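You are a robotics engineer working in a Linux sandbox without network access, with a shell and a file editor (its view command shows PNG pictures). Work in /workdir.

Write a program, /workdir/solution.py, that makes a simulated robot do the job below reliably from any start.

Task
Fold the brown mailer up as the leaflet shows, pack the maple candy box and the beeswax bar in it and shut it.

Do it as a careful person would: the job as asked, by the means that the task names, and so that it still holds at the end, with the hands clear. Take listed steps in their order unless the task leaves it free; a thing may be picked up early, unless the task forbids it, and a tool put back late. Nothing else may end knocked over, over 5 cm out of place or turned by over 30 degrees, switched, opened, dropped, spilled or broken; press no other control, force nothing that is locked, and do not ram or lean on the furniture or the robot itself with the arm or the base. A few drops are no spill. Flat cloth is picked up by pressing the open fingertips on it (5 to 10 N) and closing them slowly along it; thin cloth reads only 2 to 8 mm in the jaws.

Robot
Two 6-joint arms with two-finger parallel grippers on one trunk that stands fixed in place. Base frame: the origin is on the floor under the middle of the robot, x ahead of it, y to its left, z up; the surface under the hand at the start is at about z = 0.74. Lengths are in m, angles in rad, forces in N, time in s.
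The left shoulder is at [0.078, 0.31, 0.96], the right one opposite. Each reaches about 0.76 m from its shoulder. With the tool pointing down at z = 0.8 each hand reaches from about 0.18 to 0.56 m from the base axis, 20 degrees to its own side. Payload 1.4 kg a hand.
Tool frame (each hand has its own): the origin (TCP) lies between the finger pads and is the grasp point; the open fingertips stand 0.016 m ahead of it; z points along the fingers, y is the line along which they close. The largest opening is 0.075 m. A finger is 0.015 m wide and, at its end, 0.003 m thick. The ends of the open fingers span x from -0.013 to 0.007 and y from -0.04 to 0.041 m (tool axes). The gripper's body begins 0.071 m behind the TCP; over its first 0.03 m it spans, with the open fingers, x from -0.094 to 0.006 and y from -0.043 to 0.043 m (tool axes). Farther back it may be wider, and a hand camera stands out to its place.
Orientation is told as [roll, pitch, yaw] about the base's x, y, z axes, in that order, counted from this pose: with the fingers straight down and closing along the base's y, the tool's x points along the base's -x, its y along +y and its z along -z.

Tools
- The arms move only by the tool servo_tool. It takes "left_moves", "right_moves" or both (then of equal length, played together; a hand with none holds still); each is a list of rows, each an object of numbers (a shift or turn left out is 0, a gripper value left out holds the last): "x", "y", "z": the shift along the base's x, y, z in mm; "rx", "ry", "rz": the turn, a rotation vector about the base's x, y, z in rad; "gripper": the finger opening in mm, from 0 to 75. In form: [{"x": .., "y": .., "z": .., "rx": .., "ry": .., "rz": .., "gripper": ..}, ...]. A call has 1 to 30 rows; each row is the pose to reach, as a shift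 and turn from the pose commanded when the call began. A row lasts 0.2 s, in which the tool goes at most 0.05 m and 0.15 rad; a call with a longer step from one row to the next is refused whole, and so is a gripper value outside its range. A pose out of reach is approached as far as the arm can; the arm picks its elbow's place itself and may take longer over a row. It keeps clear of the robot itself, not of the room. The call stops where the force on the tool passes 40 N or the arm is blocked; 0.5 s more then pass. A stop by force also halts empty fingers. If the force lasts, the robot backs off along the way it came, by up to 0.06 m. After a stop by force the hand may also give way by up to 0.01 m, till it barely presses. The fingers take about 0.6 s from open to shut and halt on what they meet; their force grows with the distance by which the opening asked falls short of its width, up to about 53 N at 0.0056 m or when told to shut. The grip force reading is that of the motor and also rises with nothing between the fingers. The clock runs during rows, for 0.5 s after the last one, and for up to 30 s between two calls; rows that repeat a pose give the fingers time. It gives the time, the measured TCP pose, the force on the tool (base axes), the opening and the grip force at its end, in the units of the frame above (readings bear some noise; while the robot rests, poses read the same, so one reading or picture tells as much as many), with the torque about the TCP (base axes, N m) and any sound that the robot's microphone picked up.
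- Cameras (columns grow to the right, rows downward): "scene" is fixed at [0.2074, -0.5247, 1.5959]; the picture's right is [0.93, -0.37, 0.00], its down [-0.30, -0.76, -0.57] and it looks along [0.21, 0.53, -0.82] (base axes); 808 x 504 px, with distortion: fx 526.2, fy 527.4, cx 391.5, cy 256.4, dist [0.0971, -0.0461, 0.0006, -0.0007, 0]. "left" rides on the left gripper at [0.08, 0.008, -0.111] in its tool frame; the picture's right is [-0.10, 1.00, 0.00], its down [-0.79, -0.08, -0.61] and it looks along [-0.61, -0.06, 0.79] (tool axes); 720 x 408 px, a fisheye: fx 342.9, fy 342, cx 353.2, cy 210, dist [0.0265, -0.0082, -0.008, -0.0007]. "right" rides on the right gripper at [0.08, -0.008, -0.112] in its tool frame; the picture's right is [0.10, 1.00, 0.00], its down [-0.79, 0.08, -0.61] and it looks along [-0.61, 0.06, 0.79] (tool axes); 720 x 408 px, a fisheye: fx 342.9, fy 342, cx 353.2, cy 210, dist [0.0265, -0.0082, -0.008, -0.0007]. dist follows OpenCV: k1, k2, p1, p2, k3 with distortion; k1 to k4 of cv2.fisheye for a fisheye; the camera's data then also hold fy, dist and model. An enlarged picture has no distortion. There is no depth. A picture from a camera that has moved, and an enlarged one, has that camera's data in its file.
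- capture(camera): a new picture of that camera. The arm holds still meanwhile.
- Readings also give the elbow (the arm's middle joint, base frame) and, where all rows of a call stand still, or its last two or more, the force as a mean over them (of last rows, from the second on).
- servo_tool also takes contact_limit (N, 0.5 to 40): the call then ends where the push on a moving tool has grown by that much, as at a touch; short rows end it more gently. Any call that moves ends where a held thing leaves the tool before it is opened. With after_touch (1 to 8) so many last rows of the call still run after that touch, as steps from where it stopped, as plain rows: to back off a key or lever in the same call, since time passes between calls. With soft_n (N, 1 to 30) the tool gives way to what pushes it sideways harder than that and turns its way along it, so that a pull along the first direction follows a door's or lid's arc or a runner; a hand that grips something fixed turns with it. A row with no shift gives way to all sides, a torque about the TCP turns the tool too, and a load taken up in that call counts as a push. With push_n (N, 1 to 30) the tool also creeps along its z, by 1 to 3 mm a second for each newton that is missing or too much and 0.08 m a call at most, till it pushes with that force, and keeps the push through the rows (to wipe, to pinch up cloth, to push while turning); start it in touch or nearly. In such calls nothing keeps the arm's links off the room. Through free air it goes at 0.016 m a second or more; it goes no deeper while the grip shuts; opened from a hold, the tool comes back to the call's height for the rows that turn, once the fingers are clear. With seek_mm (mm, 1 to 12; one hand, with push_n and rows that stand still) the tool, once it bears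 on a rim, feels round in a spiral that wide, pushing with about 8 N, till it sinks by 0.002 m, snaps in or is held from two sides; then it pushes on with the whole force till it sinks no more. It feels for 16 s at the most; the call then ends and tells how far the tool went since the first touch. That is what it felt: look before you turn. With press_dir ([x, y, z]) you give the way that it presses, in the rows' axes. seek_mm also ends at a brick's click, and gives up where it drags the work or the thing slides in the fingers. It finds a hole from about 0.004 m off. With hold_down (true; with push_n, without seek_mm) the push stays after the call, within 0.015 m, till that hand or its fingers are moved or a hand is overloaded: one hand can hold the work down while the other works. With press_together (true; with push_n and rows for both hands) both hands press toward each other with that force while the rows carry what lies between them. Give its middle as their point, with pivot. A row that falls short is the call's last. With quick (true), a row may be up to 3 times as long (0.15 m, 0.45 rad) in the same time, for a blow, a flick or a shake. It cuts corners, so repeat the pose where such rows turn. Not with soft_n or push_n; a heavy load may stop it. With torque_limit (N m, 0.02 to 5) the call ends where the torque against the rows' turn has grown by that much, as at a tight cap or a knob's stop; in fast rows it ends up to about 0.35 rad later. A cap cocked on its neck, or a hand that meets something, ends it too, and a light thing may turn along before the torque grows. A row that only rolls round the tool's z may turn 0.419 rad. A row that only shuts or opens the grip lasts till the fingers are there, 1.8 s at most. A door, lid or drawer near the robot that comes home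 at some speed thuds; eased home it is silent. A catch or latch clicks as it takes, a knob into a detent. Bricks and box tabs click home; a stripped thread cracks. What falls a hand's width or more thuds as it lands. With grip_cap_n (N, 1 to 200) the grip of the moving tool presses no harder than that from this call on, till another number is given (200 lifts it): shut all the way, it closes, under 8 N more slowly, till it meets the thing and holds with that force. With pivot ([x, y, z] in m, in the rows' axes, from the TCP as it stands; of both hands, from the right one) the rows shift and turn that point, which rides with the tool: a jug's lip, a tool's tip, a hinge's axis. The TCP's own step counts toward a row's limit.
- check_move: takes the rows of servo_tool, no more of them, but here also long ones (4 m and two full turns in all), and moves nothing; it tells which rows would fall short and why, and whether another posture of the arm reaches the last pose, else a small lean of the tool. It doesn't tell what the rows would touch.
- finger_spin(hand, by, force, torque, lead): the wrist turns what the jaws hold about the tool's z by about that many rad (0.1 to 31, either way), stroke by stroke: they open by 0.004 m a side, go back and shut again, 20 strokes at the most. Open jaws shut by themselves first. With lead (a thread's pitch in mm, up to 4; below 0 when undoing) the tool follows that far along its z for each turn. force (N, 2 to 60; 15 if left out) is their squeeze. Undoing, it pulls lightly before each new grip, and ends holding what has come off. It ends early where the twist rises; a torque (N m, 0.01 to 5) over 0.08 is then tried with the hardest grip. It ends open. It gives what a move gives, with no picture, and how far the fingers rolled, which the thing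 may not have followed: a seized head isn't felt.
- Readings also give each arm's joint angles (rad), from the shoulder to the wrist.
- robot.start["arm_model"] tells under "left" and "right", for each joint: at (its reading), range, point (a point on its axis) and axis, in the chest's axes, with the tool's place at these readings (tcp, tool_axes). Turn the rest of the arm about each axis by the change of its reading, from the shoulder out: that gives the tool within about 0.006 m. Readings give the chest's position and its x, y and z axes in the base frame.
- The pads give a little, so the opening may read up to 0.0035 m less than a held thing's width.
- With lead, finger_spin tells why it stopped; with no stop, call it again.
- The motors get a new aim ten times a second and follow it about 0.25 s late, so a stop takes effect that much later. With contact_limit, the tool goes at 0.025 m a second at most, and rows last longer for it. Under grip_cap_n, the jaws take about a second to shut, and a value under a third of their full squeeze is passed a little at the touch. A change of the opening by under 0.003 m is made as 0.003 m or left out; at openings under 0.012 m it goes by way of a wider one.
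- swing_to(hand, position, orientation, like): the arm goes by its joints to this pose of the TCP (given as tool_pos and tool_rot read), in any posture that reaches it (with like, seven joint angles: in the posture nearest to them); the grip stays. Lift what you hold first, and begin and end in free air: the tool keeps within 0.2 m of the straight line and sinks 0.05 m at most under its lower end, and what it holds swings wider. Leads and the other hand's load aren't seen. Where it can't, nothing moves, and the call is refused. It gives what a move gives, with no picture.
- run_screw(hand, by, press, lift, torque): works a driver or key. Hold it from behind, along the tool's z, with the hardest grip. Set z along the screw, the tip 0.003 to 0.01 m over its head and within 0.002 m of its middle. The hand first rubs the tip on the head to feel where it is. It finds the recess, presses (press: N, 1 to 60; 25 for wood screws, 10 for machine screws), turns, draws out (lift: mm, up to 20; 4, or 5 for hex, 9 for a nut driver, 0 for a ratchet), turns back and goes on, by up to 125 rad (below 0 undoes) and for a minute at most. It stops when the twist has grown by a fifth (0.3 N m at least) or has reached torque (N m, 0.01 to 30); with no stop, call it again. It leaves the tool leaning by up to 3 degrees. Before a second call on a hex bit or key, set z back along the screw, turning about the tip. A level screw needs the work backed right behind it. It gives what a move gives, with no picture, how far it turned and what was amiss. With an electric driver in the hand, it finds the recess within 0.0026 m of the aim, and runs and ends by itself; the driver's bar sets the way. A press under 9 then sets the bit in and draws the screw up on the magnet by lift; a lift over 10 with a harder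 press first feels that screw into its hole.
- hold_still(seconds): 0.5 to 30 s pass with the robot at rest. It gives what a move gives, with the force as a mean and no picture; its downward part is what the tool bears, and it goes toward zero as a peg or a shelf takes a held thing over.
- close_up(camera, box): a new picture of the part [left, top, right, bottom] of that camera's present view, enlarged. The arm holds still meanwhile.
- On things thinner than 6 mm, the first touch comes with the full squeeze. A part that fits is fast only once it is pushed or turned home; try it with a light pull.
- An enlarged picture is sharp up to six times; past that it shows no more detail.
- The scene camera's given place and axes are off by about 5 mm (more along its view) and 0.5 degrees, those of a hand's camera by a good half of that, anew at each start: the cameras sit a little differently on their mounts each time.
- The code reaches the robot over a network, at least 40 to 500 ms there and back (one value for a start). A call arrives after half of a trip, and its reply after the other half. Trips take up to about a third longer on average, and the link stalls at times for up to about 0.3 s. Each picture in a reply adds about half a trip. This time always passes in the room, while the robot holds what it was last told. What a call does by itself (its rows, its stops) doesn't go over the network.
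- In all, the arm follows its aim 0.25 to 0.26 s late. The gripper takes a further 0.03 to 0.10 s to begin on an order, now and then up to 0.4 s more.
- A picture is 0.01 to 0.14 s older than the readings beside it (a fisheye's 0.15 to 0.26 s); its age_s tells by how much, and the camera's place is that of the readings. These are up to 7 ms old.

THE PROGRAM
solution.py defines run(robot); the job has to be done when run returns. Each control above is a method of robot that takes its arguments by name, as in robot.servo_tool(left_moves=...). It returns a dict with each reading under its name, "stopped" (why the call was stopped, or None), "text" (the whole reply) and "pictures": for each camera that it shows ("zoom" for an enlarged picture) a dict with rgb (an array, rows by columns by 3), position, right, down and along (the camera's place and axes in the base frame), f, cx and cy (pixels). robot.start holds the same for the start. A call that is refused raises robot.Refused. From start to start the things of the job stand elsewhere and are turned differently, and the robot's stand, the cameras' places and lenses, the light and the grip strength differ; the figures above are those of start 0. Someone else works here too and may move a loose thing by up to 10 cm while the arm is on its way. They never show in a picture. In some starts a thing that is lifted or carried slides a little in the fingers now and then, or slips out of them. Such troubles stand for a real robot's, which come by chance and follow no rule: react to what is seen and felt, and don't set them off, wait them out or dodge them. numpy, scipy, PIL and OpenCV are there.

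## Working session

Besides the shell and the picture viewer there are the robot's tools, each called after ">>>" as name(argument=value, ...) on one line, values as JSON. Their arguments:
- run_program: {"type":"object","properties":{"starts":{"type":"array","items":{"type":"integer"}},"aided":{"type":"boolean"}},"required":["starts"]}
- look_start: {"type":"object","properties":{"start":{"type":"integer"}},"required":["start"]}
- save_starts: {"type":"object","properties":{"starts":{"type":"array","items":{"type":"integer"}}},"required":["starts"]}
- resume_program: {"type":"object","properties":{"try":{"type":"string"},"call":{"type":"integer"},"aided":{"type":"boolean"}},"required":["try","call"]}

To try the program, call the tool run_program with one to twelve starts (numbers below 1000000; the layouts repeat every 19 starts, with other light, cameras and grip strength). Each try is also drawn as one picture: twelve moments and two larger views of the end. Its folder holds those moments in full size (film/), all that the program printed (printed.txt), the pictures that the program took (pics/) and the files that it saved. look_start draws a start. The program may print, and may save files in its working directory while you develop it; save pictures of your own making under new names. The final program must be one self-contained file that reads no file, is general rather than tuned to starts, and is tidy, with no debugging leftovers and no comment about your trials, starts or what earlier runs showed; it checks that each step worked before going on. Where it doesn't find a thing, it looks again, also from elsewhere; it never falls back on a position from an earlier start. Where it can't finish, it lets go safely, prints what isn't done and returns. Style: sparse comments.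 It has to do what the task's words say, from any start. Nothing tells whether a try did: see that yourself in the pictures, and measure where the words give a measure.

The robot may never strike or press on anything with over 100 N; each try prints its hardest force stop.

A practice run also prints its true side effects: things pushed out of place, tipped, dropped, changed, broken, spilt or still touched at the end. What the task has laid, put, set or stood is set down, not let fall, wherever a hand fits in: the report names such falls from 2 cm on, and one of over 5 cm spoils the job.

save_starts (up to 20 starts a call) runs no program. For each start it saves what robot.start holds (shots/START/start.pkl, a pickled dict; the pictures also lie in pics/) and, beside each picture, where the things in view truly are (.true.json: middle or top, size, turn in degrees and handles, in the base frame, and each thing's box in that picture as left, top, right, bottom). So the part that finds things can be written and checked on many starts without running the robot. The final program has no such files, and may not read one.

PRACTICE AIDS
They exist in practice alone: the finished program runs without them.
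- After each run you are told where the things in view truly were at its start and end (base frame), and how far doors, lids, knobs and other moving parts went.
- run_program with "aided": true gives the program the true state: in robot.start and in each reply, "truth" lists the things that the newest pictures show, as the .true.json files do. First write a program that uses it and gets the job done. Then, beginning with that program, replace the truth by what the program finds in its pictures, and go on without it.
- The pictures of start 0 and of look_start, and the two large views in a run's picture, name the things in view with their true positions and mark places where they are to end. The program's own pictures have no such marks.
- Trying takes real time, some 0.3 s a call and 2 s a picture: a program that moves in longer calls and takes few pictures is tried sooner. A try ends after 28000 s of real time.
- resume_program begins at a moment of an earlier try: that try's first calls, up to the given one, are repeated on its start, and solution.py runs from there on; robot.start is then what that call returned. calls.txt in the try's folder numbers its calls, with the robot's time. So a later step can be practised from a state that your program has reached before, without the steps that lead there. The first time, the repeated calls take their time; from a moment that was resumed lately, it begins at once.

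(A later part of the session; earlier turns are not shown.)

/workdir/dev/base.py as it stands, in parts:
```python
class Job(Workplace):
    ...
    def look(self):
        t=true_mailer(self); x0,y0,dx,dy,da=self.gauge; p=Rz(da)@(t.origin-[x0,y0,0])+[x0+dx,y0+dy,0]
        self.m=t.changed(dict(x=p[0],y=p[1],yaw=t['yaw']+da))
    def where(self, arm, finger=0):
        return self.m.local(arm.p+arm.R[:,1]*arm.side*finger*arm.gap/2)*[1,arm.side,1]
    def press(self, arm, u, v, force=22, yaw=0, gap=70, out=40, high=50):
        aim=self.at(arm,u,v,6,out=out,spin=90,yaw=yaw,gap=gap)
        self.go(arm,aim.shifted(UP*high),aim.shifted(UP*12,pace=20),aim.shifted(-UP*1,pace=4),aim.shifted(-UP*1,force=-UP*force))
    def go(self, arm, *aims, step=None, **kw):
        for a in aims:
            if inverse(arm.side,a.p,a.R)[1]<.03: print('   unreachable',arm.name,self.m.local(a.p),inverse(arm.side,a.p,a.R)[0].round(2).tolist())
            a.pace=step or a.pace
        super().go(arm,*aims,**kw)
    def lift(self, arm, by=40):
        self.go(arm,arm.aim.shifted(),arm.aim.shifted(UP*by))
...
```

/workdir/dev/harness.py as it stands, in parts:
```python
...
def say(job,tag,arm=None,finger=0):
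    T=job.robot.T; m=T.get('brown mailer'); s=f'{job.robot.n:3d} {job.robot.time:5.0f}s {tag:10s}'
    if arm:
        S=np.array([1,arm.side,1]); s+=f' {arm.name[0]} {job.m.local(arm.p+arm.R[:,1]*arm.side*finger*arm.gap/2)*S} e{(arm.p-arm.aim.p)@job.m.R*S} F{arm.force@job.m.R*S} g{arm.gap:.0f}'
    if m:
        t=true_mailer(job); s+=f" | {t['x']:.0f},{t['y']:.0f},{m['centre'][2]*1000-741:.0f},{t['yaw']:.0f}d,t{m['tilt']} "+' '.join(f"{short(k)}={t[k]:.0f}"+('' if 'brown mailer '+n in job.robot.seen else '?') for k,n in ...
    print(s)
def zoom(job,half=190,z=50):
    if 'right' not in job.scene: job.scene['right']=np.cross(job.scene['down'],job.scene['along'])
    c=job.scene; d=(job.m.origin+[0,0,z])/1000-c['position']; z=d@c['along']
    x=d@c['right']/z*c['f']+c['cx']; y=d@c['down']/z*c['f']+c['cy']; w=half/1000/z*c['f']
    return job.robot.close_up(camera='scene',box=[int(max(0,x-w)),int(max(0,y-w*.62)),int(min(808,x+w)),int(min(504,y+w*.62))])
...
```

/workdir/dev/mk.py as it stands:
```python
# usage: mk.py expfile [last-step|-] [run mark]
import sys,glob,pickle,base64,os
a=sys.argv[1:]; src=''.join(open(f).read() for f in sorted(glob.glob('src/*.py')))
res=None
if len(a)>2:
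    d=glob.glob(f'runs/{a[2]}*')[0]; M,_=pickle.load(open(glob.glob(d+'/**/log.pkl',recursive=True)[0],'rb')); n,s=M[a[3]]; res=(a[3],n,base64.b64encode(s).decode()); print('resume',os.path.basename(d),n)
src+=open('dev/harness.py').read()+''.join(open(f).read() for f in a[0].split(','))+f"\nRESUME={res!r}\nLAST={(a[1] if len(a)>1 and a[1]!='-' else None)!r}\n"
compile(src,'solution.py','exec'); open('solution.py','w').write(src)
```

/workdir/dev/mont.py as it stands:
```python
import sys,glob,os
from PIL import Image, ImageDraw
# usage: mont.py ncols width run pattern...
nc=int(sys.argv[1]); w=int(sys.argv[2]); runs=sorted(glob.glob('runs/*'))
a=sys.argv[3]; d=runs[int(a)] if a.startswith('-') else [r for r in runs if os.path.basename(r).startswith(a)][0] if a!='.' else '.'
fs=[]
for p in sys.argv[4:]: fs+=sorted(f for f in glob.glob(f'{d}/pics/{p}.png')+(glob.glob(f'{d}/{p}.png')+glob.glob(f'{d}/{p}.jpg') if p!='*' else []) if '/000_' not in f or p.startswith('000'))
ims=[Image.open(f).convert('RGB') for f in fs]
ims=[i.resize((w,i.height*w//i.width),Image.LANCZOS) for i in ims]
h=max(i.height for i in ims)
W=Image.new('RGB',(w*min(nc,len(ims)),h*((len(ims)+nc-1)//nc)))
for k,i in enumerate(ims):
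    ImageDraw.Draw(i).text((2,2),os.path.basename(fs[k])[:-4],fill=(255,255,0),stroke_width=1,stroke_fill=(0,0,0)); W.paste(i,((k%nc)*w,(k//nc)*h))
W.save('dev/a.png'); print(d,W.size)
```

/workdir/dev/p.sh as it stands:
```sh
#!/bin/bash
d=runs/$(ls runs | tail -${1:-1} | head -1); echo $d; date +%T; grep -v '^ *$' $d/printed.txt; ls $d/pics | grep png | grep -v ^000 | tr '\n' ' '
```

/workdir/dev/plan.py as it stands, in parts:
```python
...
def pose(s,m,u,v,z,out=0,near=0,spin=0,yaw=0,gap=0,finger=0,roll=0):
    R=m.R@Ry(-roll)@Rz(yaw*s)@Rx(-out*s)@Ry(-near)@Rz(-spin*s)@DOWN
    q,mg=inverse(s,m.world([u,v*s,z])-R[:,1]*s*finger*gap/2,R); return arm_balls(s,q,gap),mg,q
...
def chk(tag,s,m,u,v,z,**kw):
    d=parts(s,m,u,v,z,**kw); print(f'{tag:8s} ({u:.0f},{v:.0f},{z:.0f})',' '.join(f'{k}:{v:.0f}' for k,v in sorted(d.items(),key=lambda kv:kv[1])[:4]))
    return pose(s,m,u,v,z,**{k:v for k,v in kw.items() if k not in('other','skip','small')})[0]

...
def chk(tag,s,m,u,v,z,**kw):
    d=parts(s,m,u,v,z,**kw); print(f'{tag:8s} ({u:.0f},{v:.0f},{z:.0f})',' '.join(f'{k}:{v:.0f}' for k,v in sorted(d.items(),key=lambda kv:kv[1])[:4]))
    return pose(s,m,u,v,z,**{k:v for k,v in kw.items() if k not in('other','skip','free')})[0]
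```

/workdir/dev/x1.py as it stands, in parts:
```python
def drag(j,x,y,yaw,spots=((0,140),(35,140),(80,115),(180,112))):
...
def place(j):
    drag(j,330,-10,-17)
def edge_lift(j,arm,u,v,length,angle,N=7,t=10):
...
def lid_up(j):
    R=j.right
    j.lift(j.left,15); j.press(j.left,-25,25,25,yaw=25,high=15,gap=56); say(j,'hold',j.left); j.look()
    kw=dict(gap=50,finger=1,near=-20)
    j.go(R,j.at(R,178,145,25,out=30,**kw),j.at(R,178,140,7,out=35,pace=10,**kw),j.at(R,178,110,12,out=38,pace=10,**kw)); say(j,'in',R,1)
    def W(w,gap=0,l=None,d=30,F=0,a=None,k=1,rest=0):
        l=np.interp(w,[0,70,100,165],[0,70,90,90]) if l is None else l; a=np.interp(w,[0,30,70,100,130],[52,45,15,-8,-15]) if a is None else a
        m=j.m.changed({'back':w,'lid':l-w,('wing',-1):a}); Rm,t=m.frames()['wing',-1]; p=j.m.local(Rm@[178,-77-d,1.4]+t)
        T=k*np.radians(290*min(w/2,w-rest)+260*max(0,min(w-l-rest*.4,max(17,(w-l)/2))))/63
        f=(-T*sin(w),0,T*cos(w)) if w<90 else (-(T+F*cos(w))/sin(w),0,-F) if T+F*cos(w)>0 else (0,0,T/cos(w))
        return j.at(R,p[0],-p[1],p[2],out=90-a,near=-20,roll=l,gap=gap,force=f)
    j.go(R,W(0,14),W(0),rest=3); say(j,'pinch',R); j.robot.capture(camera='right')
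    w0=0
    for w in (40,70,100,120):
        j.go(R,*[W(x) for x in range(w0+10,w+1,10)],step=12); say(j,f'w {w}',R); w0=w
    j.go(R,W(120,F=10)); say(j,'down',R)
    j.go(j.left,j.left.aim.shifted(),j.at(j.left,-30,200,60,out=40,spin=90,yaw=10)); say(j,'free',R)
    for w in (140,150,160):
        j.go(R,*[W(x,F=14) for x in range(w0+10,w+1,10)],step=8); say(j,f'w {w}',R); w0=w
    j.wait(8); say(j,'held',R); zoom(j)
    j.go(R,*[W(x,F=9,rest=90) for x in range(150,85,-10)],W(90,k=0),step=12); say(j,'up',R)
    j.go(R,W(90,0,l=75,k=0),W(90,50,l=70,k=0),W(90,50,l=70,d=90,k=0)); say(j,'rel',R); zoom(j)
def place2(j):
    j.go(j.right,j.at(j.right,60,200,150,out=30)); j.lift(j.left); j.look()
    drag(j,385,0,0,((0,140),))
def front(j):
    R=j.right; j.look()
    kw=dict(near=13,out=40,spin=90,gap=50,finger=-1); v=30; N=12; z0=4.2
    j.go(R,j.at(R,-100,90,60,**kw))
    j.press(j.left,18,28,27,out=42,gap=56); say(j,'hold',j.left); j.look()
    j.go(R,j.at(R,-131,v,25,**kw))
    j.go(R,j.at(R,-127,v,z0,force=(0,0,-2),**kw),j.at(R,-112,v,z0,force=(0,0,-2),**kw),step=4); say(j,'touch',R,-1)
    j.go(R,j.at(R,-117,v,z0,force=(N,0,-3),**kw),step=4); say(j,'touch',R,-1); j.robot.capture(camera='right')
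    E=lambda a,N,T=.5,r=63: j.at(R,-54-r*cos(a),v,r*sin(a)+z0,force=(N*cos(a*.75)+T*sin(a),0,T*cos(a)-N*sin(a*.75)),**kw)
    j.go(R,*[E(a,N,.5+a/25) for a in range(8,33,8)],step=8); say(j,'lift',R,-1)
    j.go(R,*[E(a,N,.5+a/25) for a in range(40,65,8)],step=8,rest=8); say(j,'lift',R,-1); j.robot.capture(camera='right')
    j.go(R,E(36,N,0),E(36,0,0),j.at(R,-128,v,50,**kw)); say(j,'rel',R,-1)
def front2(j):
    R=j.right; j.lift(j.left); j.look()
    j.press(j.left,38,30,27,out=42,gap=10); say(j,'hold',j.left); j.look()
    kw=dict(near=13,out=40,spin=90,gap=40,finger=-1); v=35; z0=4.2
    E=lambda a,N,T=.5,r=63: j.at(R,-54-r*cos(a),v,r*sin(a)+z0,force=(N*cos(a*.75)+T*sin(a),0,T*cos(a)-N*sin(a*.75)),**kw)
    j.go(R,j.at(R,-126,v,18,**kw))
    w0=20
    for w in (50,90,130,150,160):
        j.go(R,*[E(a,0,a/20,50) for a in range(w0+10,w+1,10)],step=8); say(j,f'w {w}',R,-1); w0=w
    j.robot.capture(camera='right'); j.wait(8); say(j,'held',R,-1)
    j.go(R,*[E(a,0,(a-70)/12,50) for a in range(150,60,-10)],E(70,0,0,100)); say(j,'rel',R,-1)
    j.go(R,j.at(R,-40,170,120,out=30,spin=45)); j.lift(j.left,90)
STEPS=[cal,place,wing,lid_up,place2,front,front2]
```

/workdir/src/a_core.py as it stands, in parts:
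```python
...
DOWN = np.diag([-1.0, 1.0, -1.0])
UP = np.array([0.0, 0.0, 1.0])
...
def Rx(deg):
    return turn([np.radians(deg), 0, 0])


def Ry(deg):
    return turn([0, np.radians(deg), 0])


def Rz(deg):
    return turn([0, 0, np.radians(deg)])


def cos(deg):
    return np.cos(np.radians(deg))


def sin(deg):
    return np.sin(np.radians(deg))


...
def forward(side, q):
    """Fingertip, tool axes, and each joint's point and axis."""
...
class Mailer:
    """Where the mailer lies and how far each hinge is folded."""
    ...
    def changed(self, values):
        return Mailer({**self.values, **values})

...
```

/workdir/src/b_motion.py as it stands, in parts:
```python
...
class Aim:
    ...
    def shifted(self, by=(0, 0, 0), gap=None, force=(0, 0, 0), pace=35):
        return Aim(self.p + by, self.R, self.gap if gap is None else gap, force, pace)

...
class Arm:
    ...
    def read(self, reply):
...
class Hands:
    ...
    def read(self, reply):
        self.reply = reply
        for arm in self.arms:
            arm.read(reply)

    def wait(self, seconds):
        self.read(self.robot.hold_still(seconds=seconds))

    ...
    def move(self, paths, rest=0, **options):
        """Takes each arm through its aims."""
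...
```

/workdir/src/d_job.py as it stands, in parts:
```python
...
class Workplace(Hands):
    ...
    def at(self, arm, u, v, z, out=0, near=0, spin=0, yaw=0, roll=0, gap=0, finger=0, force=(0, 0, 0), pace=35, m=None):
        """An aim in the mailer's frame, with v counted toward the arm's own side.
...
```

```bash
cd /workdir && python3 - <<'EOF'
s=open('dev/x1.py').read()
s=s.replace("drag(j,330,-10,-17)","drag(j,315,10,-17)")
s=s.replace("""    j.wait(8); say(j,'held',R); zoom(j)
""","""    for F in (18,24):
        j.go(R,W(165,F=F,k=F/14),rest=3); say(j,f'F {F}',R)
    j.robot.capture(camera='left'); j.wait(8); zoom(j); say(j,'held',R)
""")
open('dev/x1.py','w').write(s)
EOF
python3 dev/mk.py dev/base.py,dev/x1.py lid_up 036_start4 cal
```

```text
resume 036_start4 36
```

>>> resume_program(try="036_start4", call=36, aided=true)

```text
start 4: the program ran to its end; ended at 123 s after 33 calls; force stops 0; side effects: none; picture: runs/037_start4/film.png
truly, at the start (base frame, m): brown mailer middle [0.419, 0.02, 0.741], turned -72.0 degrees; maple candy box middle [0.542, 0.26, 0.749], turned -105.0 degrees; brown mailer inside top [0.423, 0.021, 0.743], turned -72.0 degrees; beeswax bar middle [0.485, -0.336, 0.748], turned 107.0 degrees; brown mailer right front ear middle [0.372, -0.109, 0.741], turned to -0.0 degrees (shut 90.0, open 0.0); brown mailer front wall middle [0.338, -0.006, 0.741], turned to 0.0 degrees (shut 90.0, open 0.0); brown mailer right outer wall middle [0.455, -0.094, 0.741], turned to -0.0 degrees (shut 90.0, open 0.0); brown mailer right wall top middle [0.466, -0.128, 0.741], turned to 0.0 degrees (shut 90.0, open 0.0); brown mailer right inner wall middle [0.476, -0.16, 0.741], turned to 0.0 degrees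 (shut 90.0, open 0.0); brown mailer left front ear middle [0.306, 0.098, 0.741], turned to -0.0 degrees (shut 90.0, open 0.0); brown mailer right back ear middle [0.532, -0.058, 0.741], turned to 0.0 degrees (shut 90.0, open 0.0); brown mailer back wall middle [0.5, 0.046, 0.741], turned to -0.0 degrees (shut 90.0, open 0.0); brown mailer left outer wall middle [0.382, 0.134, 0.741], turned to -0.0 degrees (shut 90.0, open 0.0); brown mailer left inner wall middle [0.361, 0.2, 0.741], turned to 0.0 degrees (shut 90.0, open 0.0); brown mailer left wall top middle [0.372, 0.167, 0.741], turned to 0.0 degrees (shut 90.0, open 0.0); brown mailer right lid wing middle [0.611, -0.024, 0.741], turned to 0.0 degrees (shut 90.0, open 0.0)
truly, at the end (base frame, m): brown mailer middle [0.336, 0.003, 0.741], turned -107.0 degrees; maple candy box middle [0.542, 0.26, 0.749], turned -105.0 degrees; brown mailer inside top [0.34, 0.002, 0.743], turned -107.0 degrees; beeswax bar middle [0.485, -0.336, 0.748], turned 107.0 degrees; brown mailer right lid wing middle [0.381, -0.116, 0.85], turned to 0.1 degrees (shut 90.0, open 0.0); brown mailer left inner wall middle [0.392, 0.183, 0.742], turned to 0.0 degrees (shut 90.0, open 0.0); brown mailer left wall top middle [0.382, 0.151, 0.742], turned to 0.2 degrees (shut 90.0, open 0.0); brown mailer right back ear middle [0.371, -0.116, 0.772], turned to -40.5 degrees (shut 90.0, open 0.0); brown mailer left front ear middle [0.288, 0.132, 0.742], turned to 0.8 degrees (shut 90.0, open 0.0); brown mailer left outer wall middle [0.372, 0.117, 0.742], turned to 0.2 degrees (shut 90.0, open 0.0); brown mailer right inner wall middle [0.28, -0.178, 0.742], turned to -0.0 degrees (shut 90.0, open 0.0); brown mailer right wall top middle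 [0.29, -0.145, 0.742], turned to 0.1 degrees (shut 90.0, open 0.0); brown mailer right outer wall middle [0.301, -0.112, 0.742], turned to 0.5 degrees (shut 90.0, open 0.0); brown mailer left back ear middle [0.432, 0.081, 0.772], turned to -40.5 degrees (shut 90.0, open 0.0); brown mailer left lid wing middle [0.441, 0.075, 0.85], turned to 0.1 degrees (shut 90.0, open 0.0); brown mailer lid middle [0.411, -0.021, 0.85], turned to -32.6 degrees (shut 90.0, open 0.0)
truly, parts that move: brown mailer right front ear turns from 90 (shut) to 0 (open) degrees: -0 at the start, -0 to 1.4 on the way, 1.4 at the end; brown mailer front wall turns from 90 (shut) to 0 (open) degrees: 0 at the start, 0 to 0 on the way, -0 at the end; brown mailer right outer wall turns from 90 (shut) to 0 (open) degrees: -0 at the start, -0 to 2.9 on the way, 0.5 at the end; brown mailer right wall top turns from 90 (shut) to 0 (open) degrees: 0 at the start, 0 to 0.2 on the way, 0.1 at the end; brown mailer right inner wall turns from 90 (shut) to 0 (open) degrees: 0 at the start, 0 to 0 on the way, -0 at the end; brown mailer left front ear turns from 90 (shut) to 0 (open) degrees: -0 at the start, -0 to 0.8 on the way, 0.8 at the end; brown mailer right back ear turns from 90 (shut) to 0 (open) degrees: 0 at the start, -74.3 to 0.1 on the way, -40.5 at the end; brown mailer back wall turns from 90 (shut) to 0 (open) degrees: -0 at the start, -0 to 108.1 on the way, 108.1 at the end
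```

```bash
cd /workdir && dev/p.sh; python3 dev/mont.py 2 700 -1 '*'
```

```text
runs/037_start4
10:25:04
 38    51s dragged    | 303,15,1,-10d,t0 
 39    57s dragged    | 309,11,1,-15d,t0 
 39    57s MARK place | 309,11,1,-15d,t0 
 41    64s hold       l [175.5  29.7   4.2] e[-2.5 -0.3 -0.8] F[ 2.5  1.2 24.2] g70 | 309,11,1,-15d,t0 
 43    68s touch      r [177.9 130.7   0. ] e[-3.1 -0.7 -0. ] F[1.3 3.9 0.7] g61 | 309,11,1,-15d,t0 
 44    72s lift       r [177.9 109.3  43.2] e[-2.9  9.  -6.7] F[-1.8  7.   4.8] g61 | 309,11,1,-15d,t0 Rw=53
 45    73s rel        r [179.9 147.4  45.1] e[-1.   1.2  0.2] F[ 2.4 -0.4 -0.1] g60 | 309,11,1,-15d,t0 Rw=25
 47    80s hold       l [-17.4  63.3   1.7] e[-7.4 -1.7 -3.3] F[-0.9  0.3 26.6] g70 | 309,10,0,-16d,t0 Rw=25
 47    80s MARK wing  | 309,10,0,-16d,t0 Rw=25
 49    85s hold       l [-31.   25.5   1.9] e[-6.   0.5 -3.1] F[-0.9  1.6 28.4] g56 | 310,9,0,-16d,t0 Rw=25
 50    88s in         r [180.  113.5  13.6] e[1.8 3.5 1.2] F[-3.6  1.3  0.7] g50 | 310,9,0,-16d,t0 Rw=28
 51    90s pinch      r [178.7  94.7  24.8] e[ 0.7 -0.8 -0.2] F[-0.2  1.  -0.1] g2 | 310,9,0,-16d,t0 Rw=51
 53    93s w 40       r [138.2 100.2  93.5] e[ 0.9 -0.6 -1.6] F[ 2.1 -3.3 -3.3] g2 | 310,9,0,-16d,t0 back=39 Rw=38
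 54    95s w 70       r [ 89.3 106.  118.7] e[ 0.2  0.  -1.9] F[ 4.  -1.  -2.5] g2 | 310,9,0,-16d,t0 back=69 Rw=16
 55    96s w 100      r [ 51.7 106.8 123.3] e[ 4.5  0.1 -1.1] F[ 3.6 -2.1 -3.9] g2 | 310,9,0,-16d,t0 back=94 lid=-3 Rw=-6
 56    98s w 120      r [ 37.3 106.6 119.5] e[8.3 0.4 2.6] F[3.8 4.5 7. ] g2 | 310,9,0,-16d,t0 back=108 lid=-16 Rw=-11
 57    99s down       r [ 39.3 106.2 120.3] e[10.2 -0.1  3.3] F[ 0.   7.1 15.6] g2 | 310,9,0,-16d,t0 back=108 lid=-16 Rw=-11
 58   102s free       r [ 37.8 106.4 119.6] e[8.8 0.2 2.6] F[-1.   3.3 13.5] g2 | 310,9,1,-16d,t0 back=110? lid=-18 Rw=-12
 59   103s w 140      r [ 16.2 106.  103.4] e[2.8 0.  0.6] F[ 0.3  2.9 12.6] g2 | 310,9,1,-16d,t0 back=137? lid=-46 Lbe=-2 Rbe=-2 Rw=-14
 60   104s w 150      r [ 13.2 106.9 100.1] e[6.1 1.  6.3] F[-0.7  6.1 18.6] g2 | 310,9,2,-16d,t1 back=141? lid=-50 Lbe=-7 Rbe=-7 Rw=-14
 61   105s w 160      r [ 11.1 103.1  96.7] e[ 8.6 -2.9 12.8] F[ 0.3  7.  19.4] g2 | 314,15,5,-17d,t3 front=3? back=143? lid=-53 Lbe=-14 Rbe=-14 Ro=3 Rw=-16
 62   107s F 18       r [  8.3 102.6  90.5] e[ 7.4 -3.4 11.9] F[ 0.5  9.1 23.9] g2 | 314,16,5,-17d,t3 front=3? back=147? lid=-58 Lbe=-25 Rbe=-25 Ro=3 Rw=-16
 63   108s F 24       r [  5.5 103.4  87.4] e[ 4.7 -2.6  8.8] F[ 1.1  5.1 21.4] g2 | 314,16,5,-17d,t3 front=3? back=150? lid=-60 Lbe=-34 Rbe=-34 Ro=3 Rw=-16
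 66   117s held       r [  0.8 102.   78.9] e[ 0.  -3.9  0.2] F[-0.6 -2.5 13. ] g2 | 313,15,3,-17d,t1 back=161? lid=-70 Lbe=-35? Rbe=-74 Rw=-16
 67   121s up         r [ 51.2 110.  114. ] e[-10.   3. -11.] F[-0.9  1.9  1.5] g2 | 324,2,1,-14d,t1 back=120? lid=-40 Lbe=-35? Rbe=-40 Rw=2
 68   123s rel        r [ 86.1 169.4 118.9] e[10.8  2.4 -2.6] F[-1.5 -1.1  0.9] g50 | 336,3,0,-17d,t0 back=92? lid=-33 Lbe=-40 Rbe=-40
 69   123s MARK lid_up | 336,3,0,-17d,t0 back=92? lid=-33 Lbe=-40 Rbe=-40
real 143
043_right.png 067_right.png 082_left.png 085_zoom.png 088_zoom.png runs/037_start4 (1400, 1317)
```

View /workdir/dev/a.png

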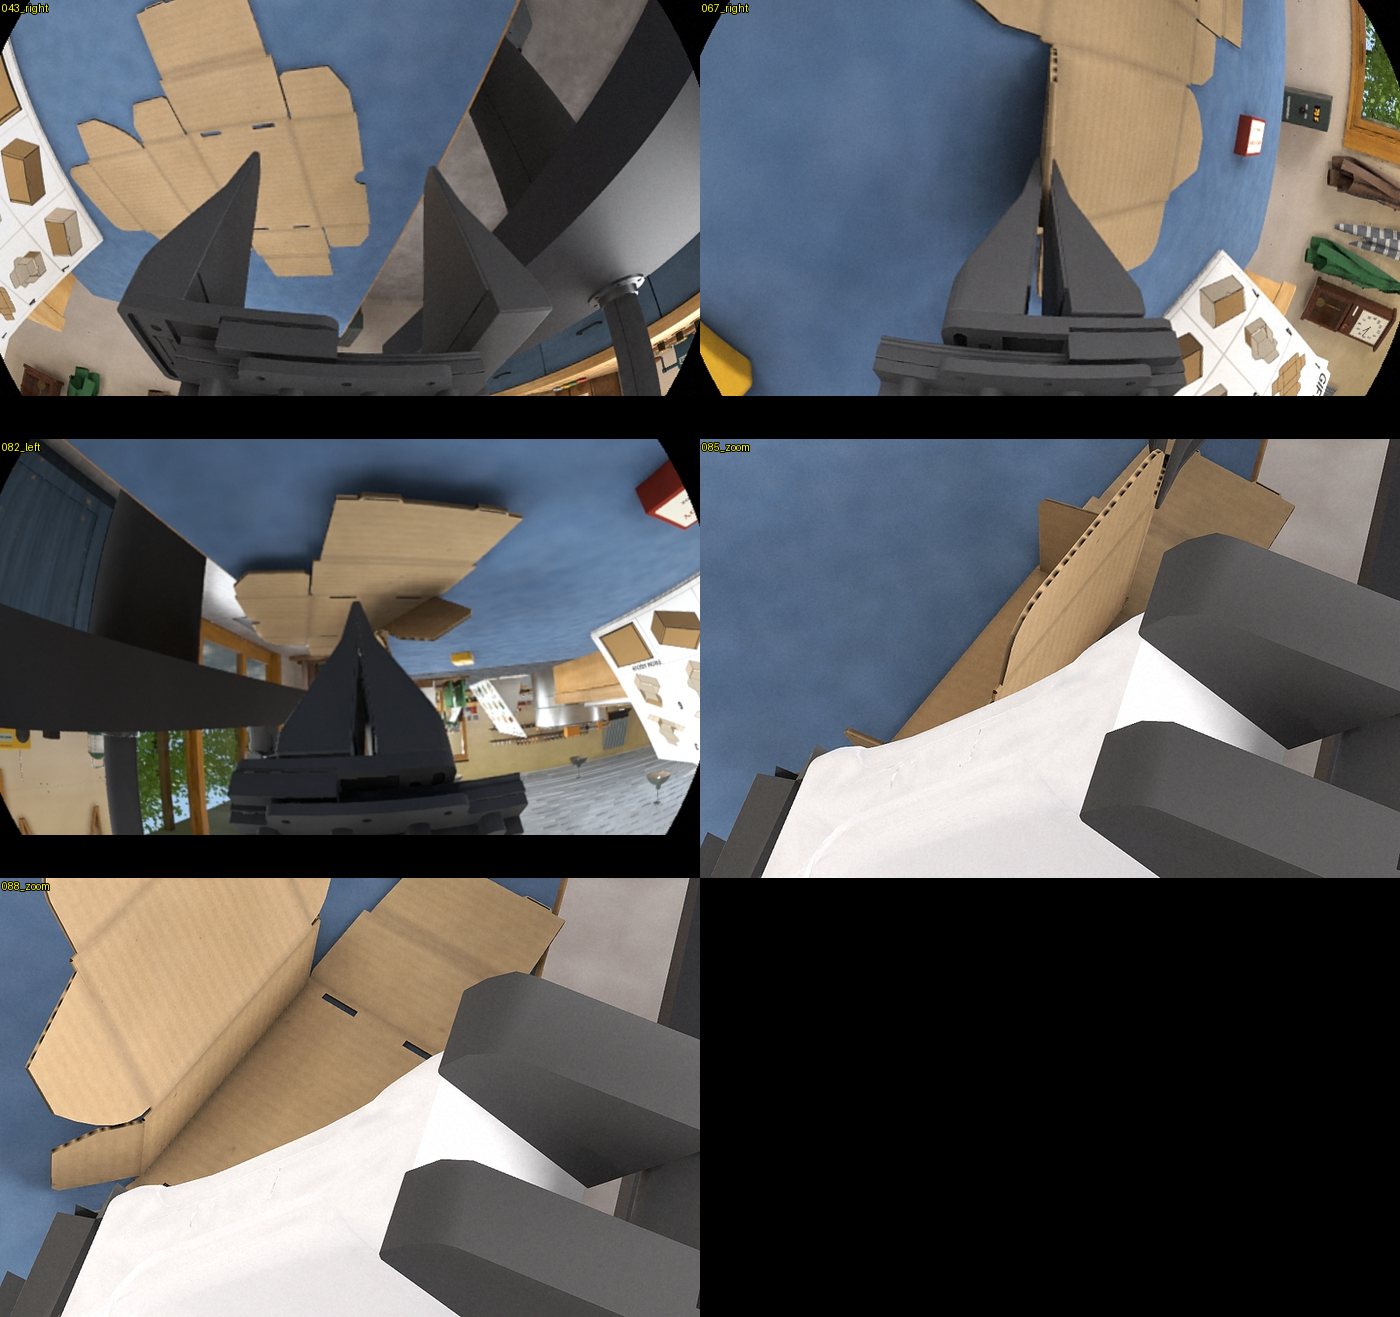

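```bash
cd /workdir && cat > dev/t.py <<'EOF'
exec(open('dev/plan.py').read())
for x,yaw in ((385,0),(385,20)):
  m=Mailer({'x':x,'y':0,'yaw':yaw,'back':85,'lid':-30,('back ear',1):-12,('back ear',-1):-12}); print(x,yaw)
  for hv,ho in ((20,45),(45,45)):
    H=chk('hold',1,m,12,hv,6,out=ho,spin=90,gap=56)
    for v,out,near,spin in ((25,0,10,90),(25,15,10,90),(25,30,10,90),(45,0,10,90),(45,15,10,90)):
        chk(f' o{out} n{near}',-1,m,-117,v,2,out=out,near=near,spin=spin,gap=40,finger=-1,other=H)
        chk(f'    up',-1,m,-83,v,55,out=out,near=near,spin=spin,gap=40,finger=-1,other=H)
EOF
python3 dev/t.py
```

```text
385 0
hold     (12,20,6) back:-8 body/lid:-7 table:12 body/table:17
 o0 n10  (-117,25,2) arm:6 front:6 table:9 plate:15
    up   (-83,25,55) arm:-10 plate:31 base:59 table:62
 o15 n10 (-117,25,2) front:5 arm:6 table:8 plate:14
    up   (-83,25,55) arm:-7 plate:31 base:58 table:61
 o30 n10 (-117,25,2) front:3 table:6 arm:8 plate:14
    up   (-83,25,55) arm:1 plate:31 base:56 table:59
 o0 n10  (-117,45,2) arm:6 front:6 table:9 plate:15
    up   (-83,45,55) arm:-7 plate:31 base:59 table:62
 o15 n10 (-117,45,2) front:5 arm:7 table:8 plate:14
    up   (-83,45,55) arm:0 plate:31 base:58 table:61
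hold     (12,45,6) back earL:-8 body/back earL:-5 table:12 body/table:17
 o0 n10  (-117,25,2) arm:6 front:6 table:9 plate:15
    up   (-83,25,55) arm:-6 plate:31 base:59 table:62
 o15 n10 (-117,25,2) front:5 arm:8 table:8 plate:14
    up   (-83,25,55) arm:1 plate:31 base:58 table:61
 o30 n10 (-117,25,2) front:3 table:6 arm:14 plate:14
    up   (-83,25,55) arm:11 plate:31 base:56 table:59
 o0 n10  (-117,45,2) front:6 arm:7 table:9 plate:15
    up   (-83,45,55) arm:-6 plate:31 base:59 table:62
 o15 n10 (-117,45,2) front:5 table:8 arm:12 plate:14
    up   (-83,45,55) arm:6 plate:31 base:58 table:61
385 20
hold     (12,20,6) back:-8 body/lid:-7 table:12 body/table:17
 o0 n10  (-117,25,2) arm:6 front:6 table:9 plate:12
    up   (-83,25,55) arm:-10 plate:25 base:59 table:62
 o15 n10 (-117,25,2) front:5 arm:6 table:8 plate:13
    up   (-83,25,55) arm:-7 plate:29 base:58 table:61
 o30 n10 (-117,25,2) front:3 table:6 arm:8 plate:18
    up   (-83,25,55) arm:1 plate:34 base:56 table:59
 o0 n10  (-117,45,2) arm:6 front:6 table:9 plate:15
    up   (-83,45,55) arm:-7 plate:29 base:59 table:62
 o15 n10 (-117,45,2) front:5 arm:7 table:8 plate:17
    up   (-83,45,55) arm:0 plate:33 base:58 table:61
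hold     (12,45,6) back earL:-8 body/back earL:-5 table:12 body/table:17
 o0 n10  (-117,25,2) arm:6 front:6 table:9 plate:12
    up   (-83,25,55) arm:-6 plate:25 base:59 table:62
 o15 n10 (-117,25,2) front:5 arm:8 table:8 plate:13
    up   (-83,25,55) arm:1 plate:29 base:58 table:61
 o30 n10 (-117,25,2) front:3 table:6 arm:14 plate:18
    up   (-83,25,55) arm:11 plate:34 base:56 table:59
 o0 n10  (-117,45,2) front:6 arm:7 table:9 plate:15
    up   (-83,45,55) arm:-6 plate:29 base:59 table:62
 o15 n10 (-117,45,2) front:5 table:8 arm:12 plate:17
    up   (-83,45,55) arm:6 plate:33 base:58 table:61
```

```bash
cd /workdir && python3 - <<'EOF'
s=open('dev/x1.py').read()
a=s.index("    for w in (140,150,160):"); b=s.index("def place2")
s=s[:a]+'''    j.go(R,W(130,F=12),W(140,F=14),W(148,F=14),step=8,rest=2); say(j,'w 148',R)
    real=lambda:180-np.degrees(np.arcsin((j.where(R)[2]-62)/63))
    for F in (17,20,23,26,26):
        if real()>147: break
        j.go(R,W(152,F=F,k=F/14),rest=2); say(j,f'F {F} {real():.0f}',R)
    j.go(R,W(150,F=14)); j.wait(8); say(j,f'held {real():.0f}',R)
    j.go(R,*[W(x,F=6,rest=85) for x in (140,130,120)],W(110,l=80,k=0),W(95,l=65,k=0),step=12); say(j,'up',R)
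    j.go(R,W(95,40,l=65,k=0),W(95,40,l=65,d=90,k=0)); say(j,'rel',R); zoom(j)
'''+s[b:]
a=s.index("def front(j)"); b=s.index("STEPS=")
s=s[:a]+'''def front(j):
    R,L=j.right,j.left; j.look()
    kw=dict(near=12,out=28,spin=90,gap=30,finger=-1); v=30; N=9; z0=2.8
    j.go(R,j.at(R,-100,90,60,**kw))
    j.press(L,2,20,26,out=44,gap=44); say(j,'hold',L); j.look()
    j.go(R,j.at(R,-131,v,25,**kw))
    j.go(R,j.at(R,-127,v,z0,force=(0,0,-1),**kw),j.at(R,-113,v,z0,force=(0,0,-1),**kw),step=4); say(j,'touch',R,-1)
    j.move({R:[j.at(R,-117,v,z0,force=(N,0,-1),pace=4,**kw)],L:[L.aim.shifted(force=j.m.R@[-N*.6,0,-26])]}); say(j,'touch',R,-1); j.robot.capture(camera='right')
    E=lambda a,N,T=.5,r=63: j.at(R,-54-r*cos(a),v,r*sin(a)+z0,force=(N*cos(a*.75)+T*sin(a),0,T*cos(a)-N*sin(a*.75)),**kw)
    j.go(R,*[E(a,N,.5+a/25) for a in range(8,33,8)],step=8); say(j,'lift',R,-1)
    j.go(R,*[E(a,N,.5+a/25) for a in range(40,57,8)],step=8,rest=8); say(j,'lift',R,-1); j.robot.capture(camera='right')
    j.move({R:[E(36,N,0),E(36,0,0),j.at(R,-128,v,50,**kw)],L:[L.aim,L.aim.shifted(force=-UP*20)]}); say(j,'rel',R,-1)
def front2(j):
    R,L=j.right,j.left; j.lift(L,15); j.look()
    j.press(L,22,30,24,out=44,gap=6,high=15); say(j,'hold',L); j.look()
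    kw=dict(near=13,out=40,spin=90,gap=0,finger=-1); v=35; z0=4.2
    E=lambda a,N,T=.5,r=63,**k: j.at(R,-54-r*cos(a),v,r*sin(a)+z0,force=(N*cos(a)+T*sin(a),0,T*cos(a)-N*sin(a)),**kw|k)
    j.go(R,j.at(R,-126,v,14,**kw))
    w0=10
    for w in (50,90,130):
        j.go(R,*[E(a,a/60,a/20,50) for a in range(w0+10,w+1,10)],step=8); say(j,f'w {w}',R,-1); w0=w
    j.go(R,E(132,6,6.6,50)); j.go(L,L.aim.shifted(),j.at(L,22,130,100,out=44,spin=90)); say(j,'free',R,-1)
    j.go(R,E(140,6,8,50),E(146,6,10,50),rest=3); say(j,'down',R,-1)
    j.robot.capture(camera='right'); j.wait(8); say(j,'held',R,-1)
    j.go(R,*[E(a,2,(a-80)/12,50) for a in range(140,70,-10)],E(70,0,0,100)); say(j,'rel',R,-1)
    j.go(R,j.at(R,-20,170,120,out=30,spin=70)); j.robot.capture(camera='right')
'''+s[b:]
open('dev/x1.py','w').write(s)
EOF
python3 dev/mk.py dev/base.py,dev/x1.py - 037_start4 wing; sed -i "s#^for p in sys.argv\[4:\]: #n0=int(os.environ.get('N',0))\nfor p in sys.argv[4:]: #; s#^ims=\[Image.open#fs=fs[-n0:]\nims=[Image.open#" dev/mont.py; sed -i 's/; ls $d.*//' dev/p.sh
```

```text
resume 037_start4 47
```

>>> resume_program(try="037_start4", call=47, aided=true)

```text
start 4: the program ran to its end; ended at 163 s after 36 calls; force stops 1, the hardest at 76 N; side effects: gift box is still touched; picture: runs/038_start4/film.png
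truly, at the start (base frame, m): brown mailer middle [0.419, 0.02, 0.741], turned -72.0 degrees; maple candy box middle [0.542, 0.26, 0.749], turned -105.0 degrees; brown mailer inside top [0.423, 0.021, 0.743], turned -72.0 degrees; beeswax bar middle [0.485, -0.336, 0.748], turned 107.0 degrees; brown mailer right front ear middle [0.372, -0.109, 0.741], turned to -0.0 degrees (shut 90.0, open 0.0); brown mailer front wall middle [0.338, -0.006, 0.741], turned to 0.0 degrees (shut 90.0, open 0.0); brown mailer right outer wall middle [0.455, -0.094, 0.741], turned to -0.0 degrees (shut 90.0, open 0.0); brown mailer right wall top middle [0.466, -0.128, 0.741], turned to 0.0 degrees (shut 90.0, open 0.0); brown mailer right inner wall middle [0.476, -0.16, 0.741], turned to 0.0 degrees (shut 90.0, open 0.0); brown mailer left front ear middle [0.306, 0.098, 0.741], turned to -0.0 degrees (shut 90.0, open 0.0); brown mailer right back ear middle [0.532, -0.058, 0.741], turned to 0.0 degrees (shut 90.0, open 0.0); brown mailer back wall middle [0.5, 0.046, 0.741], turned to -0.0 degrees (shut 90.0, open 0.0); brown mailer left outer wall middle [0.382, 0.134, 0.741], turned to -0.0 degrees (shut 90.0, open 0.0); brown mailer left inner wall middle [0.361, 0.2, 0.741], turned to 0.0 degrees (shut 90.0, open 0.0); brown mailer left wall top middle [0.372, 0.167, 0.741], turned to 0.0 degrees (shut 90.0, open 0.0); brown mailer right lid wing middle [0.611, -0.024, 0.741], turned to 0.0 degrees (shut 90.0, open 0.0)
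truly, at the end (base frame, m): brown mailer middle [0.392, 0.006, 0.741], turned -94.0 degrees; maple candy box middle [0.542, 0.26, 0.749], turned -105.0 degrees; brown mailer inside top [0.396, 0.006, 0.743], turned -94.0 degrees; beeswax bar middle [0.485, -0.336, 0.748], turned 107.0 degrees; brown mailer back wall middle [0.454, 0.002, 0.772], turned to 75.0 degrees (shut 90.0, open 0.0); brown mailer right front ear middle [0.301, -0.097, 0.742], turned to 0.7 degrees (shut 90.0, open 0.0); brown mailer left back ear middle [0.463, 0.111, 0.77], turned to -7.4 degrees (shut 90.0, open 0.0); brown mailer left outer wall middle [0.4, 0.126, 0.742], turned to 0.0 degrees (shut 90.0, open 0.0); brown mailer front wall middle [0.307, 0.012, 0.742], turned to 0.0 degrees (shut 90.0, open 0.0); brown mailer left wall top middle [0.402, 0.161, 0.742], turned to 0.2 degrees (shut 90.0, open 0.0); brown mailer left front ear middle [0.315, 0.12, 0.742], turned to 0.3 degrees (shut 90.0, open 0.0); brown mailer lid middle [0.497, 0.0, 0.841], turned to -26.9 degrees (shut 90.0, open 0.0); brown mailer left lid wing middle [0.504, 0.1, 0.842], turned to 0.1 degrees (shut 90.0, open 0.0); brown mailer left inner wall middle [0.404, 0.195, 0.742], turned to 0.0 degrees (shut 90.0, open 0.0); brown mailer right outer wall middle [0.385, -0.113, 0.742], turned to 0.0 degrees (shut 90.0, open 0.0); brown mailer right back ear middle [0.45, -0.106, 0.77], turned to -7.4 degrees (shut 90.0, open 0.0)
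truly, parts that move: brown mailer right front ear turns from 90 (shut) to 0 (open) degrees: -0 at the start, -0 to 0.7 on the way, 0.7 at the end; brown mailer front wall turns from 90 (shut) to 0 (open) degrees: 0 at the start, 0 to 0 on the way, 0 at the end; brown mailer right outer wall turns from 90 (shut) to 0 (open) degrees: -0 at the start, -0 to 1.3 on the way, 0 at the end; brown mailer right wall top turns from 90 (shut) to 0 (open) degrees: 0 at the start, 0 to 0.2 on the way, 0 at the end; brown mailer right inner wall turns from 90 (shut) to 0 (open) degrees: 0 at the start, 0 to 0 on the way, 0 at the end; brown mailer left front ear turns from 90 (shut) to 0 (open) degrees: -0 at the start, -0 to 0.3 on the way, 0.3 at the end; brown mailer right back ear turns from 90 (shut) to 0 (open) degrees: 0 at the start, -21.6 to 0 on the way, -7.4 at the end; brown mailer back wall turns from 90 (shut) to 0 (open) degrees: -0 at the start, -0 to 108.2 on the way, 75 at the end
```

```bash
cd /workdir && dev/p.sh | tail -n +10; N=4 python3 dev/mont.py 2 600 -1 '*'
```

```text
 57    98s down       r [ 40.4 107.2 120.1] e[11.3  0.9  3.1] F[ 0.5  9.2 16.5] g2 | 310,9,0,-16d,t0 back=108 lid=-16 Rw=-11
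 58   102s free       r [ 35.9 107.2 117.9] e[6.9 1.  0.9] F[ 1.   4.  10.8] g2 | 310,9,0,-16d,t0 back=114? lid=-23 Rw=-12
 59   104s w 148      r [ 14.2 104.9  99.9] e[ 6.  -1.1  4.2] F[ 1.1  5.3 16.3] g2 | 309,13,2,-14d,t1 back=141? lid=-50 Lbe=-8 Rbe=-8 Rw=-12
 60   105s F 17 147   r [ 12.2 105.5  96.7] e[ 6.1 -0.5  4.7] F[-0.1  3.6 15.9] g2 | 309,13,2,-14d,t1 back=144? lid=-54 Lbe=-15 Rbe=-15 Rw=-13
 61   106s F 20 149   r [ 10.4 105.8  94.9] e[ 4.4 -0.2  3. ] F[ 0.7  2.  15.5] g2 | 309,13,2,-14d,t1 back=146? lid=-55 Lbe=-20 Rbe=-21 Rw=-13
 63   116s held 146   r [ 10.7 103.3  97. ] e[ 3.6 -2.6  3.2] F[-0.5  0.   7. ] g2 | 309,14,1,-14d,t1 back=144? lid=-54 Lbe=-20 Rbe=-20 Rw=-13
 64   118s up         r [ 77.4 105.8 117.2] e[ 1.2 -1.1 -1.3] F[-0.8 -0.9  0. ] g2 | 311,12,1,-17d,t0 back=93 lid=-27 Lbe=-7 Rbe=-7 Rw=-5
 65   120s rel        r [ 90.4 169.5 112. ] e[10.2  2.7 -4.7] F[-1.1 -1.5  0. ] g40 | 309,13,0,-17d,t0 back=80? lid=-27 Lbe=-7 Rbe=-7 Rw=-2
 66   120s MARK lid_up | 309,13,0,-17d,t0 back=80? lid=-27 Lbe=-7 Rbe=-7 Rw=-2
 70   136s dragged    | 392,7,1,-4d,t0 back=75? lid=-27? Lbe=-7 Rbe=-7 Rw=-2
 70   136s MARK place2 | 392,7,1,-4d,t0 back=75? lid=-27? Lbe=-7 Rbe=-7 Rw=-2
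 72   144s hold       l [-4.5 18.6  0.6] e[-6.5 -1.4 -4.4] F[ 1.9  1.  29. ] g44 | 392,6,0,-4d,t0 back=75 lid=-27 Lbe=-7 Rbe=-7? Rw=-2?
 74   148s touch      r [-132.2   37.6    1.3] e[-18.7   7.3  -2.6] F[-5.6  5.4  8.3] g31 | 392,6,0,-4d,t0 back=75 lid=-27 Lbe=-7 Rbe=-7 Rw=-2?
 75   149s touch      r [-70.4  24.7  20. ] e[46.  -3.9 19.6] F[-0.2 -0.6 -1.9] g31 | 392,6,0,-4d,t0 back=75 lid=-27 Lbe=-7 Rbe=-7 Rw=-2?
 77   152s lift       r [-53.8  23.6  56.7] e[53.  -5.1 23.3] F[ 0.7 -0.7 -0.3] g31 | 392,6,0,-4d,t0 back=75 lid=-27 Lbe=-7 Rbe=-7 Rw=-2?
 78   155s lift       r [-43.7  33.9  64.5] e[45.   4.9 12. ] F[-0.3 -0.2 -1.6] g31 | 392,6,0,-4d,t0 back=75 lid=-27 Lbe=-7 Rbe=-7 Rw=-2?
 80   157s rel        r [-126.5   31.9   50.6] e[1.7 1.9 1. ] F[ 1.  -1.1  0. ] g31 | 392,6,0,-4d,t0 back=75 lid=-27 Lbe=-7 Rbe=-7 Rw=-2?
 80   157s MARK front | 392,6,0,-4d,t0 back=75 lid=-27 Lbe=-7 Rbe=-7 Rw=-2?
 82   162s hold       l [17.2 33.   0.3] e[-4.8  3.  -4.7] F[ 0.2  0.5 28.4] g7 | 392,6,0,-4d,t0 back=75 lid=-27 Lbe=-7 Rbe=-7 Rw=-2?
   !! 83 ['stopped in row 2 (right hand): the force on the tool passed its limit at 76 N (the readings are from after the stop); the commanded pose is now the measured one']
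Traceback (most recent call last):
  File "solution.py", line 602, in run
    f(job); mark(job,f.__name__)
    ~^^^^^
  File "solution.py", line 705, in front2
    j.go(R,j.at(R,-126,v,14,**kw))
    ~~~~^^^^^^^^^^^^^^^^^^^^^^^^^^
  File "solution.py", line 626, in go
    super().go(arm,*aims,**kw)
    ~~~~~~~~~~^^^^^^^^^^^^^^^^
  File "solution.py", line 309, in go
    self.move({arm: aims}, **options)
    ~~~~~~~~~^^^^^^^^^^^^^^^^^^^^^^^^
  File "solution.py", line 334, in move
    raise Trouble('an arm was stopped')
<run_path>.Trouble: an arm was stopped
 83   163s failed     | 392,6,0,-4d,t0 back=75 lid=-27 Lbe=-7 Rbe=-7 Rw=-2?
real 124
runs/038_start4 (1200, 752)
```

View /workdir/dev/a.png

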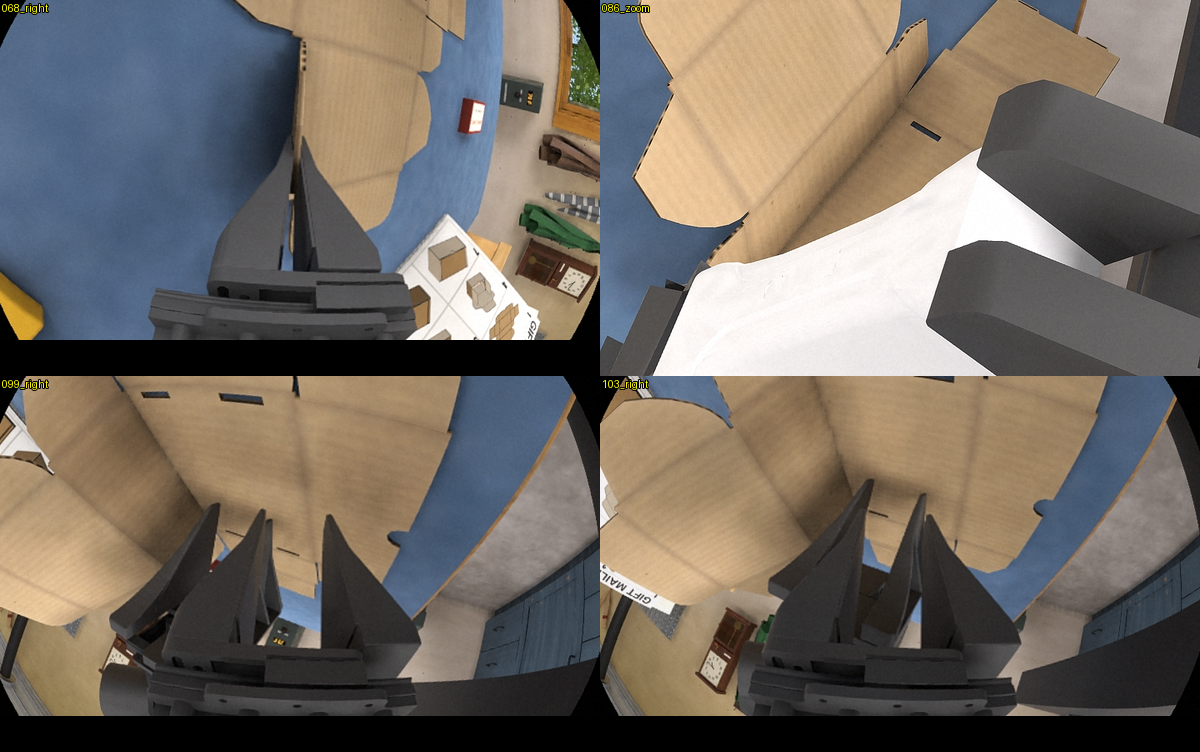

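```bash
cd /workdir && cat >> dev/plan.py <<'EOF'
def comp(s,m,*a,**kw):
    B,mg,q=pose(s,m,*a,**kw); p,R,P,A=forward(s,q); J=(m.R.T@np.cross(A,p-P).T)*np.array([[1],[s],[1]]); return J@np.diag(1/np.array([80,80,80,10,10,10.]))@J.T/1000
EOF
cat > dev/t.py <<'EOF'
exec(open('dev/plan.py').read())
for yaw in (0,20):
  m=Mailer({'x':385,'y':0,'yaw':yaw})
  for out in (0,14,28,40):
    print(yaw,'front out',out,[(near,comp(-1,m,-117,30,2,out=out,near=near,spin=90)[0].round(1).tolist()) for near in (-10,0,12)])
m=Mailer({'x':385,'y':0,'yaw':0})
for out in (0,10,20): print('side',out,comp(-1,m,0,219,0,out=out,gap=60,finger=1)[1],'ear',comp(-1,m,-80,135,0,out=out,gap=60,finger=1)[1],'wing',comp(-1,m.changed(dict(x=315,yaw=-17)),181,131,0,out=out,gap=60,finger=1)[1])
EOF
python3 dev/t.py
```

```text
0 front out 0 [(-10, [6.6, -2.0, -0.0]), (0, [6.3, -2.1, 0.8]), (12, [5.5, -1.8, 1.5])]
0 front out 14 [(-10, [7.3, -2.4, 0.5]), (0, [6.9, -2.4, 1.4]), (12, [6.0, -2.1, 2.1])]
0 front out 28 [(-10, [7.8, -2.4, 1.1]), (0, [7.5, -2.4, 2.0]), (12, [6.5, -2.0, 2.8])]
0 front out 40 [(-10, [8.0, -2.1, 1.4]), (0, [7.8, -2.1, 2.4]), (12, [6.9, -1.7, 3.1])]
20 front out 0 [(-10, [8.2, -1.9, 0.2]), (0, [8.2, -2.3, 1.2]), (12, [7.5, -2.6, 2.4])]
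20 front out 14 [(-10, [9.1, -1.8, 0.6]), (0, [9.2, -2.0, 1.8]), (12, [8.6, -2.2, 3.1])]
20 front out 28 [(-10, [9.3, -1.2, 0.8]), (0, [9.6, -1.2, 2.1]), (12, [9.2, -1.3, 3.6])]
20 front out 40 [(-10, [8.9, -0.7, 0.8]), (0, [9.3, -0.4, 2.0]), (12, [9.1, -0.3, 3.4])]
side 0 [-1.2  5.3 -0.4] ear [-2.3  6.2 -0.7] wing [-1.5  6.7 -1. ]
side 10 [-0.8  4.9 -0.9] ear [-2.1  5.5 -1.4] wing [-1.4  6.2 -1.6]
side 20 [-0.2  4.4 -1.3] ear [-1.6  4.6 -1.8] wing [-1.1  5.4 -2.1]
```

```bash
cd /workdir && cat > dev/t.py <<'EOF'
exec(open('dev/plan.py').read())
m=Mailer({'x':385,'y':0,'yaw':0,'back':80,'lid':-30})
H=chk('hold',1,m,2,25,6,out=44,spin=90,gap=44)
for out,near,spin in ((40,-6,112),(40,0,103),(35,-6,115),(40,-12,122),(35,-10,122)):
    kw=dict(out=out,near=near,spin=spin,gap=50,finger=-1); R=Rx(out)@Ry(-near)@Rz(spin)@DOWN
    print(out,near,spin,comp(-1,m,-117,35,2,**kw)[0],R[:,1]*50); chk('  ',-1,m,-117,35,4,other=H,**kw); chk('  ',-1,m,-89,35,55,other=H,**kw)
EOF
python3 dev/t.py
```

```text
hold     (2,25,6) body/lid:8 base:9 table:12 body/table:19
40 -6 112 [ 8.  -1.9  2.3] [-46.1 -17.5  -8.3]
         (-117,35,4) front:7 arm:9 table:9 plate:13
         (-89,35,55) arm:1 plate:28 base:58 table:60
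40 0 103 [ 7.9 -1.9  2.7] [-48.7  -8.6  -7.2]
         (-117,35,4) front:5 table:8 arm:8 plate:15
         (-89,35,55) arm:4 plate:29 base:56 table:59
35 -6 115 [ 7.9 -2.1  2.3] [-45.1 -20.   -8.2]
         (-117,35,4) front:7 arm:9 table:10 plate:12
         (-89,35,55) arm:-2 plate:26 base:58 table:61
40 -12 122 [ 7.9 -2.   1.9] [-41.5 -26.  -10.3]
         (-117,35,4) front:7 table:10 arm:11 plate:12
         (-89,35,55) arm:-0 plate:26 mg:45 body/back earR:56
35 -10 122 [ 7.9 -2.1  2. ] [-41.8 -25.9  -9.2]
         (-117,35,4) front:8 arm:10 plate:11 table:11
         (-89,35,55) arm:-2 plate:25 mg:50 base:59
```

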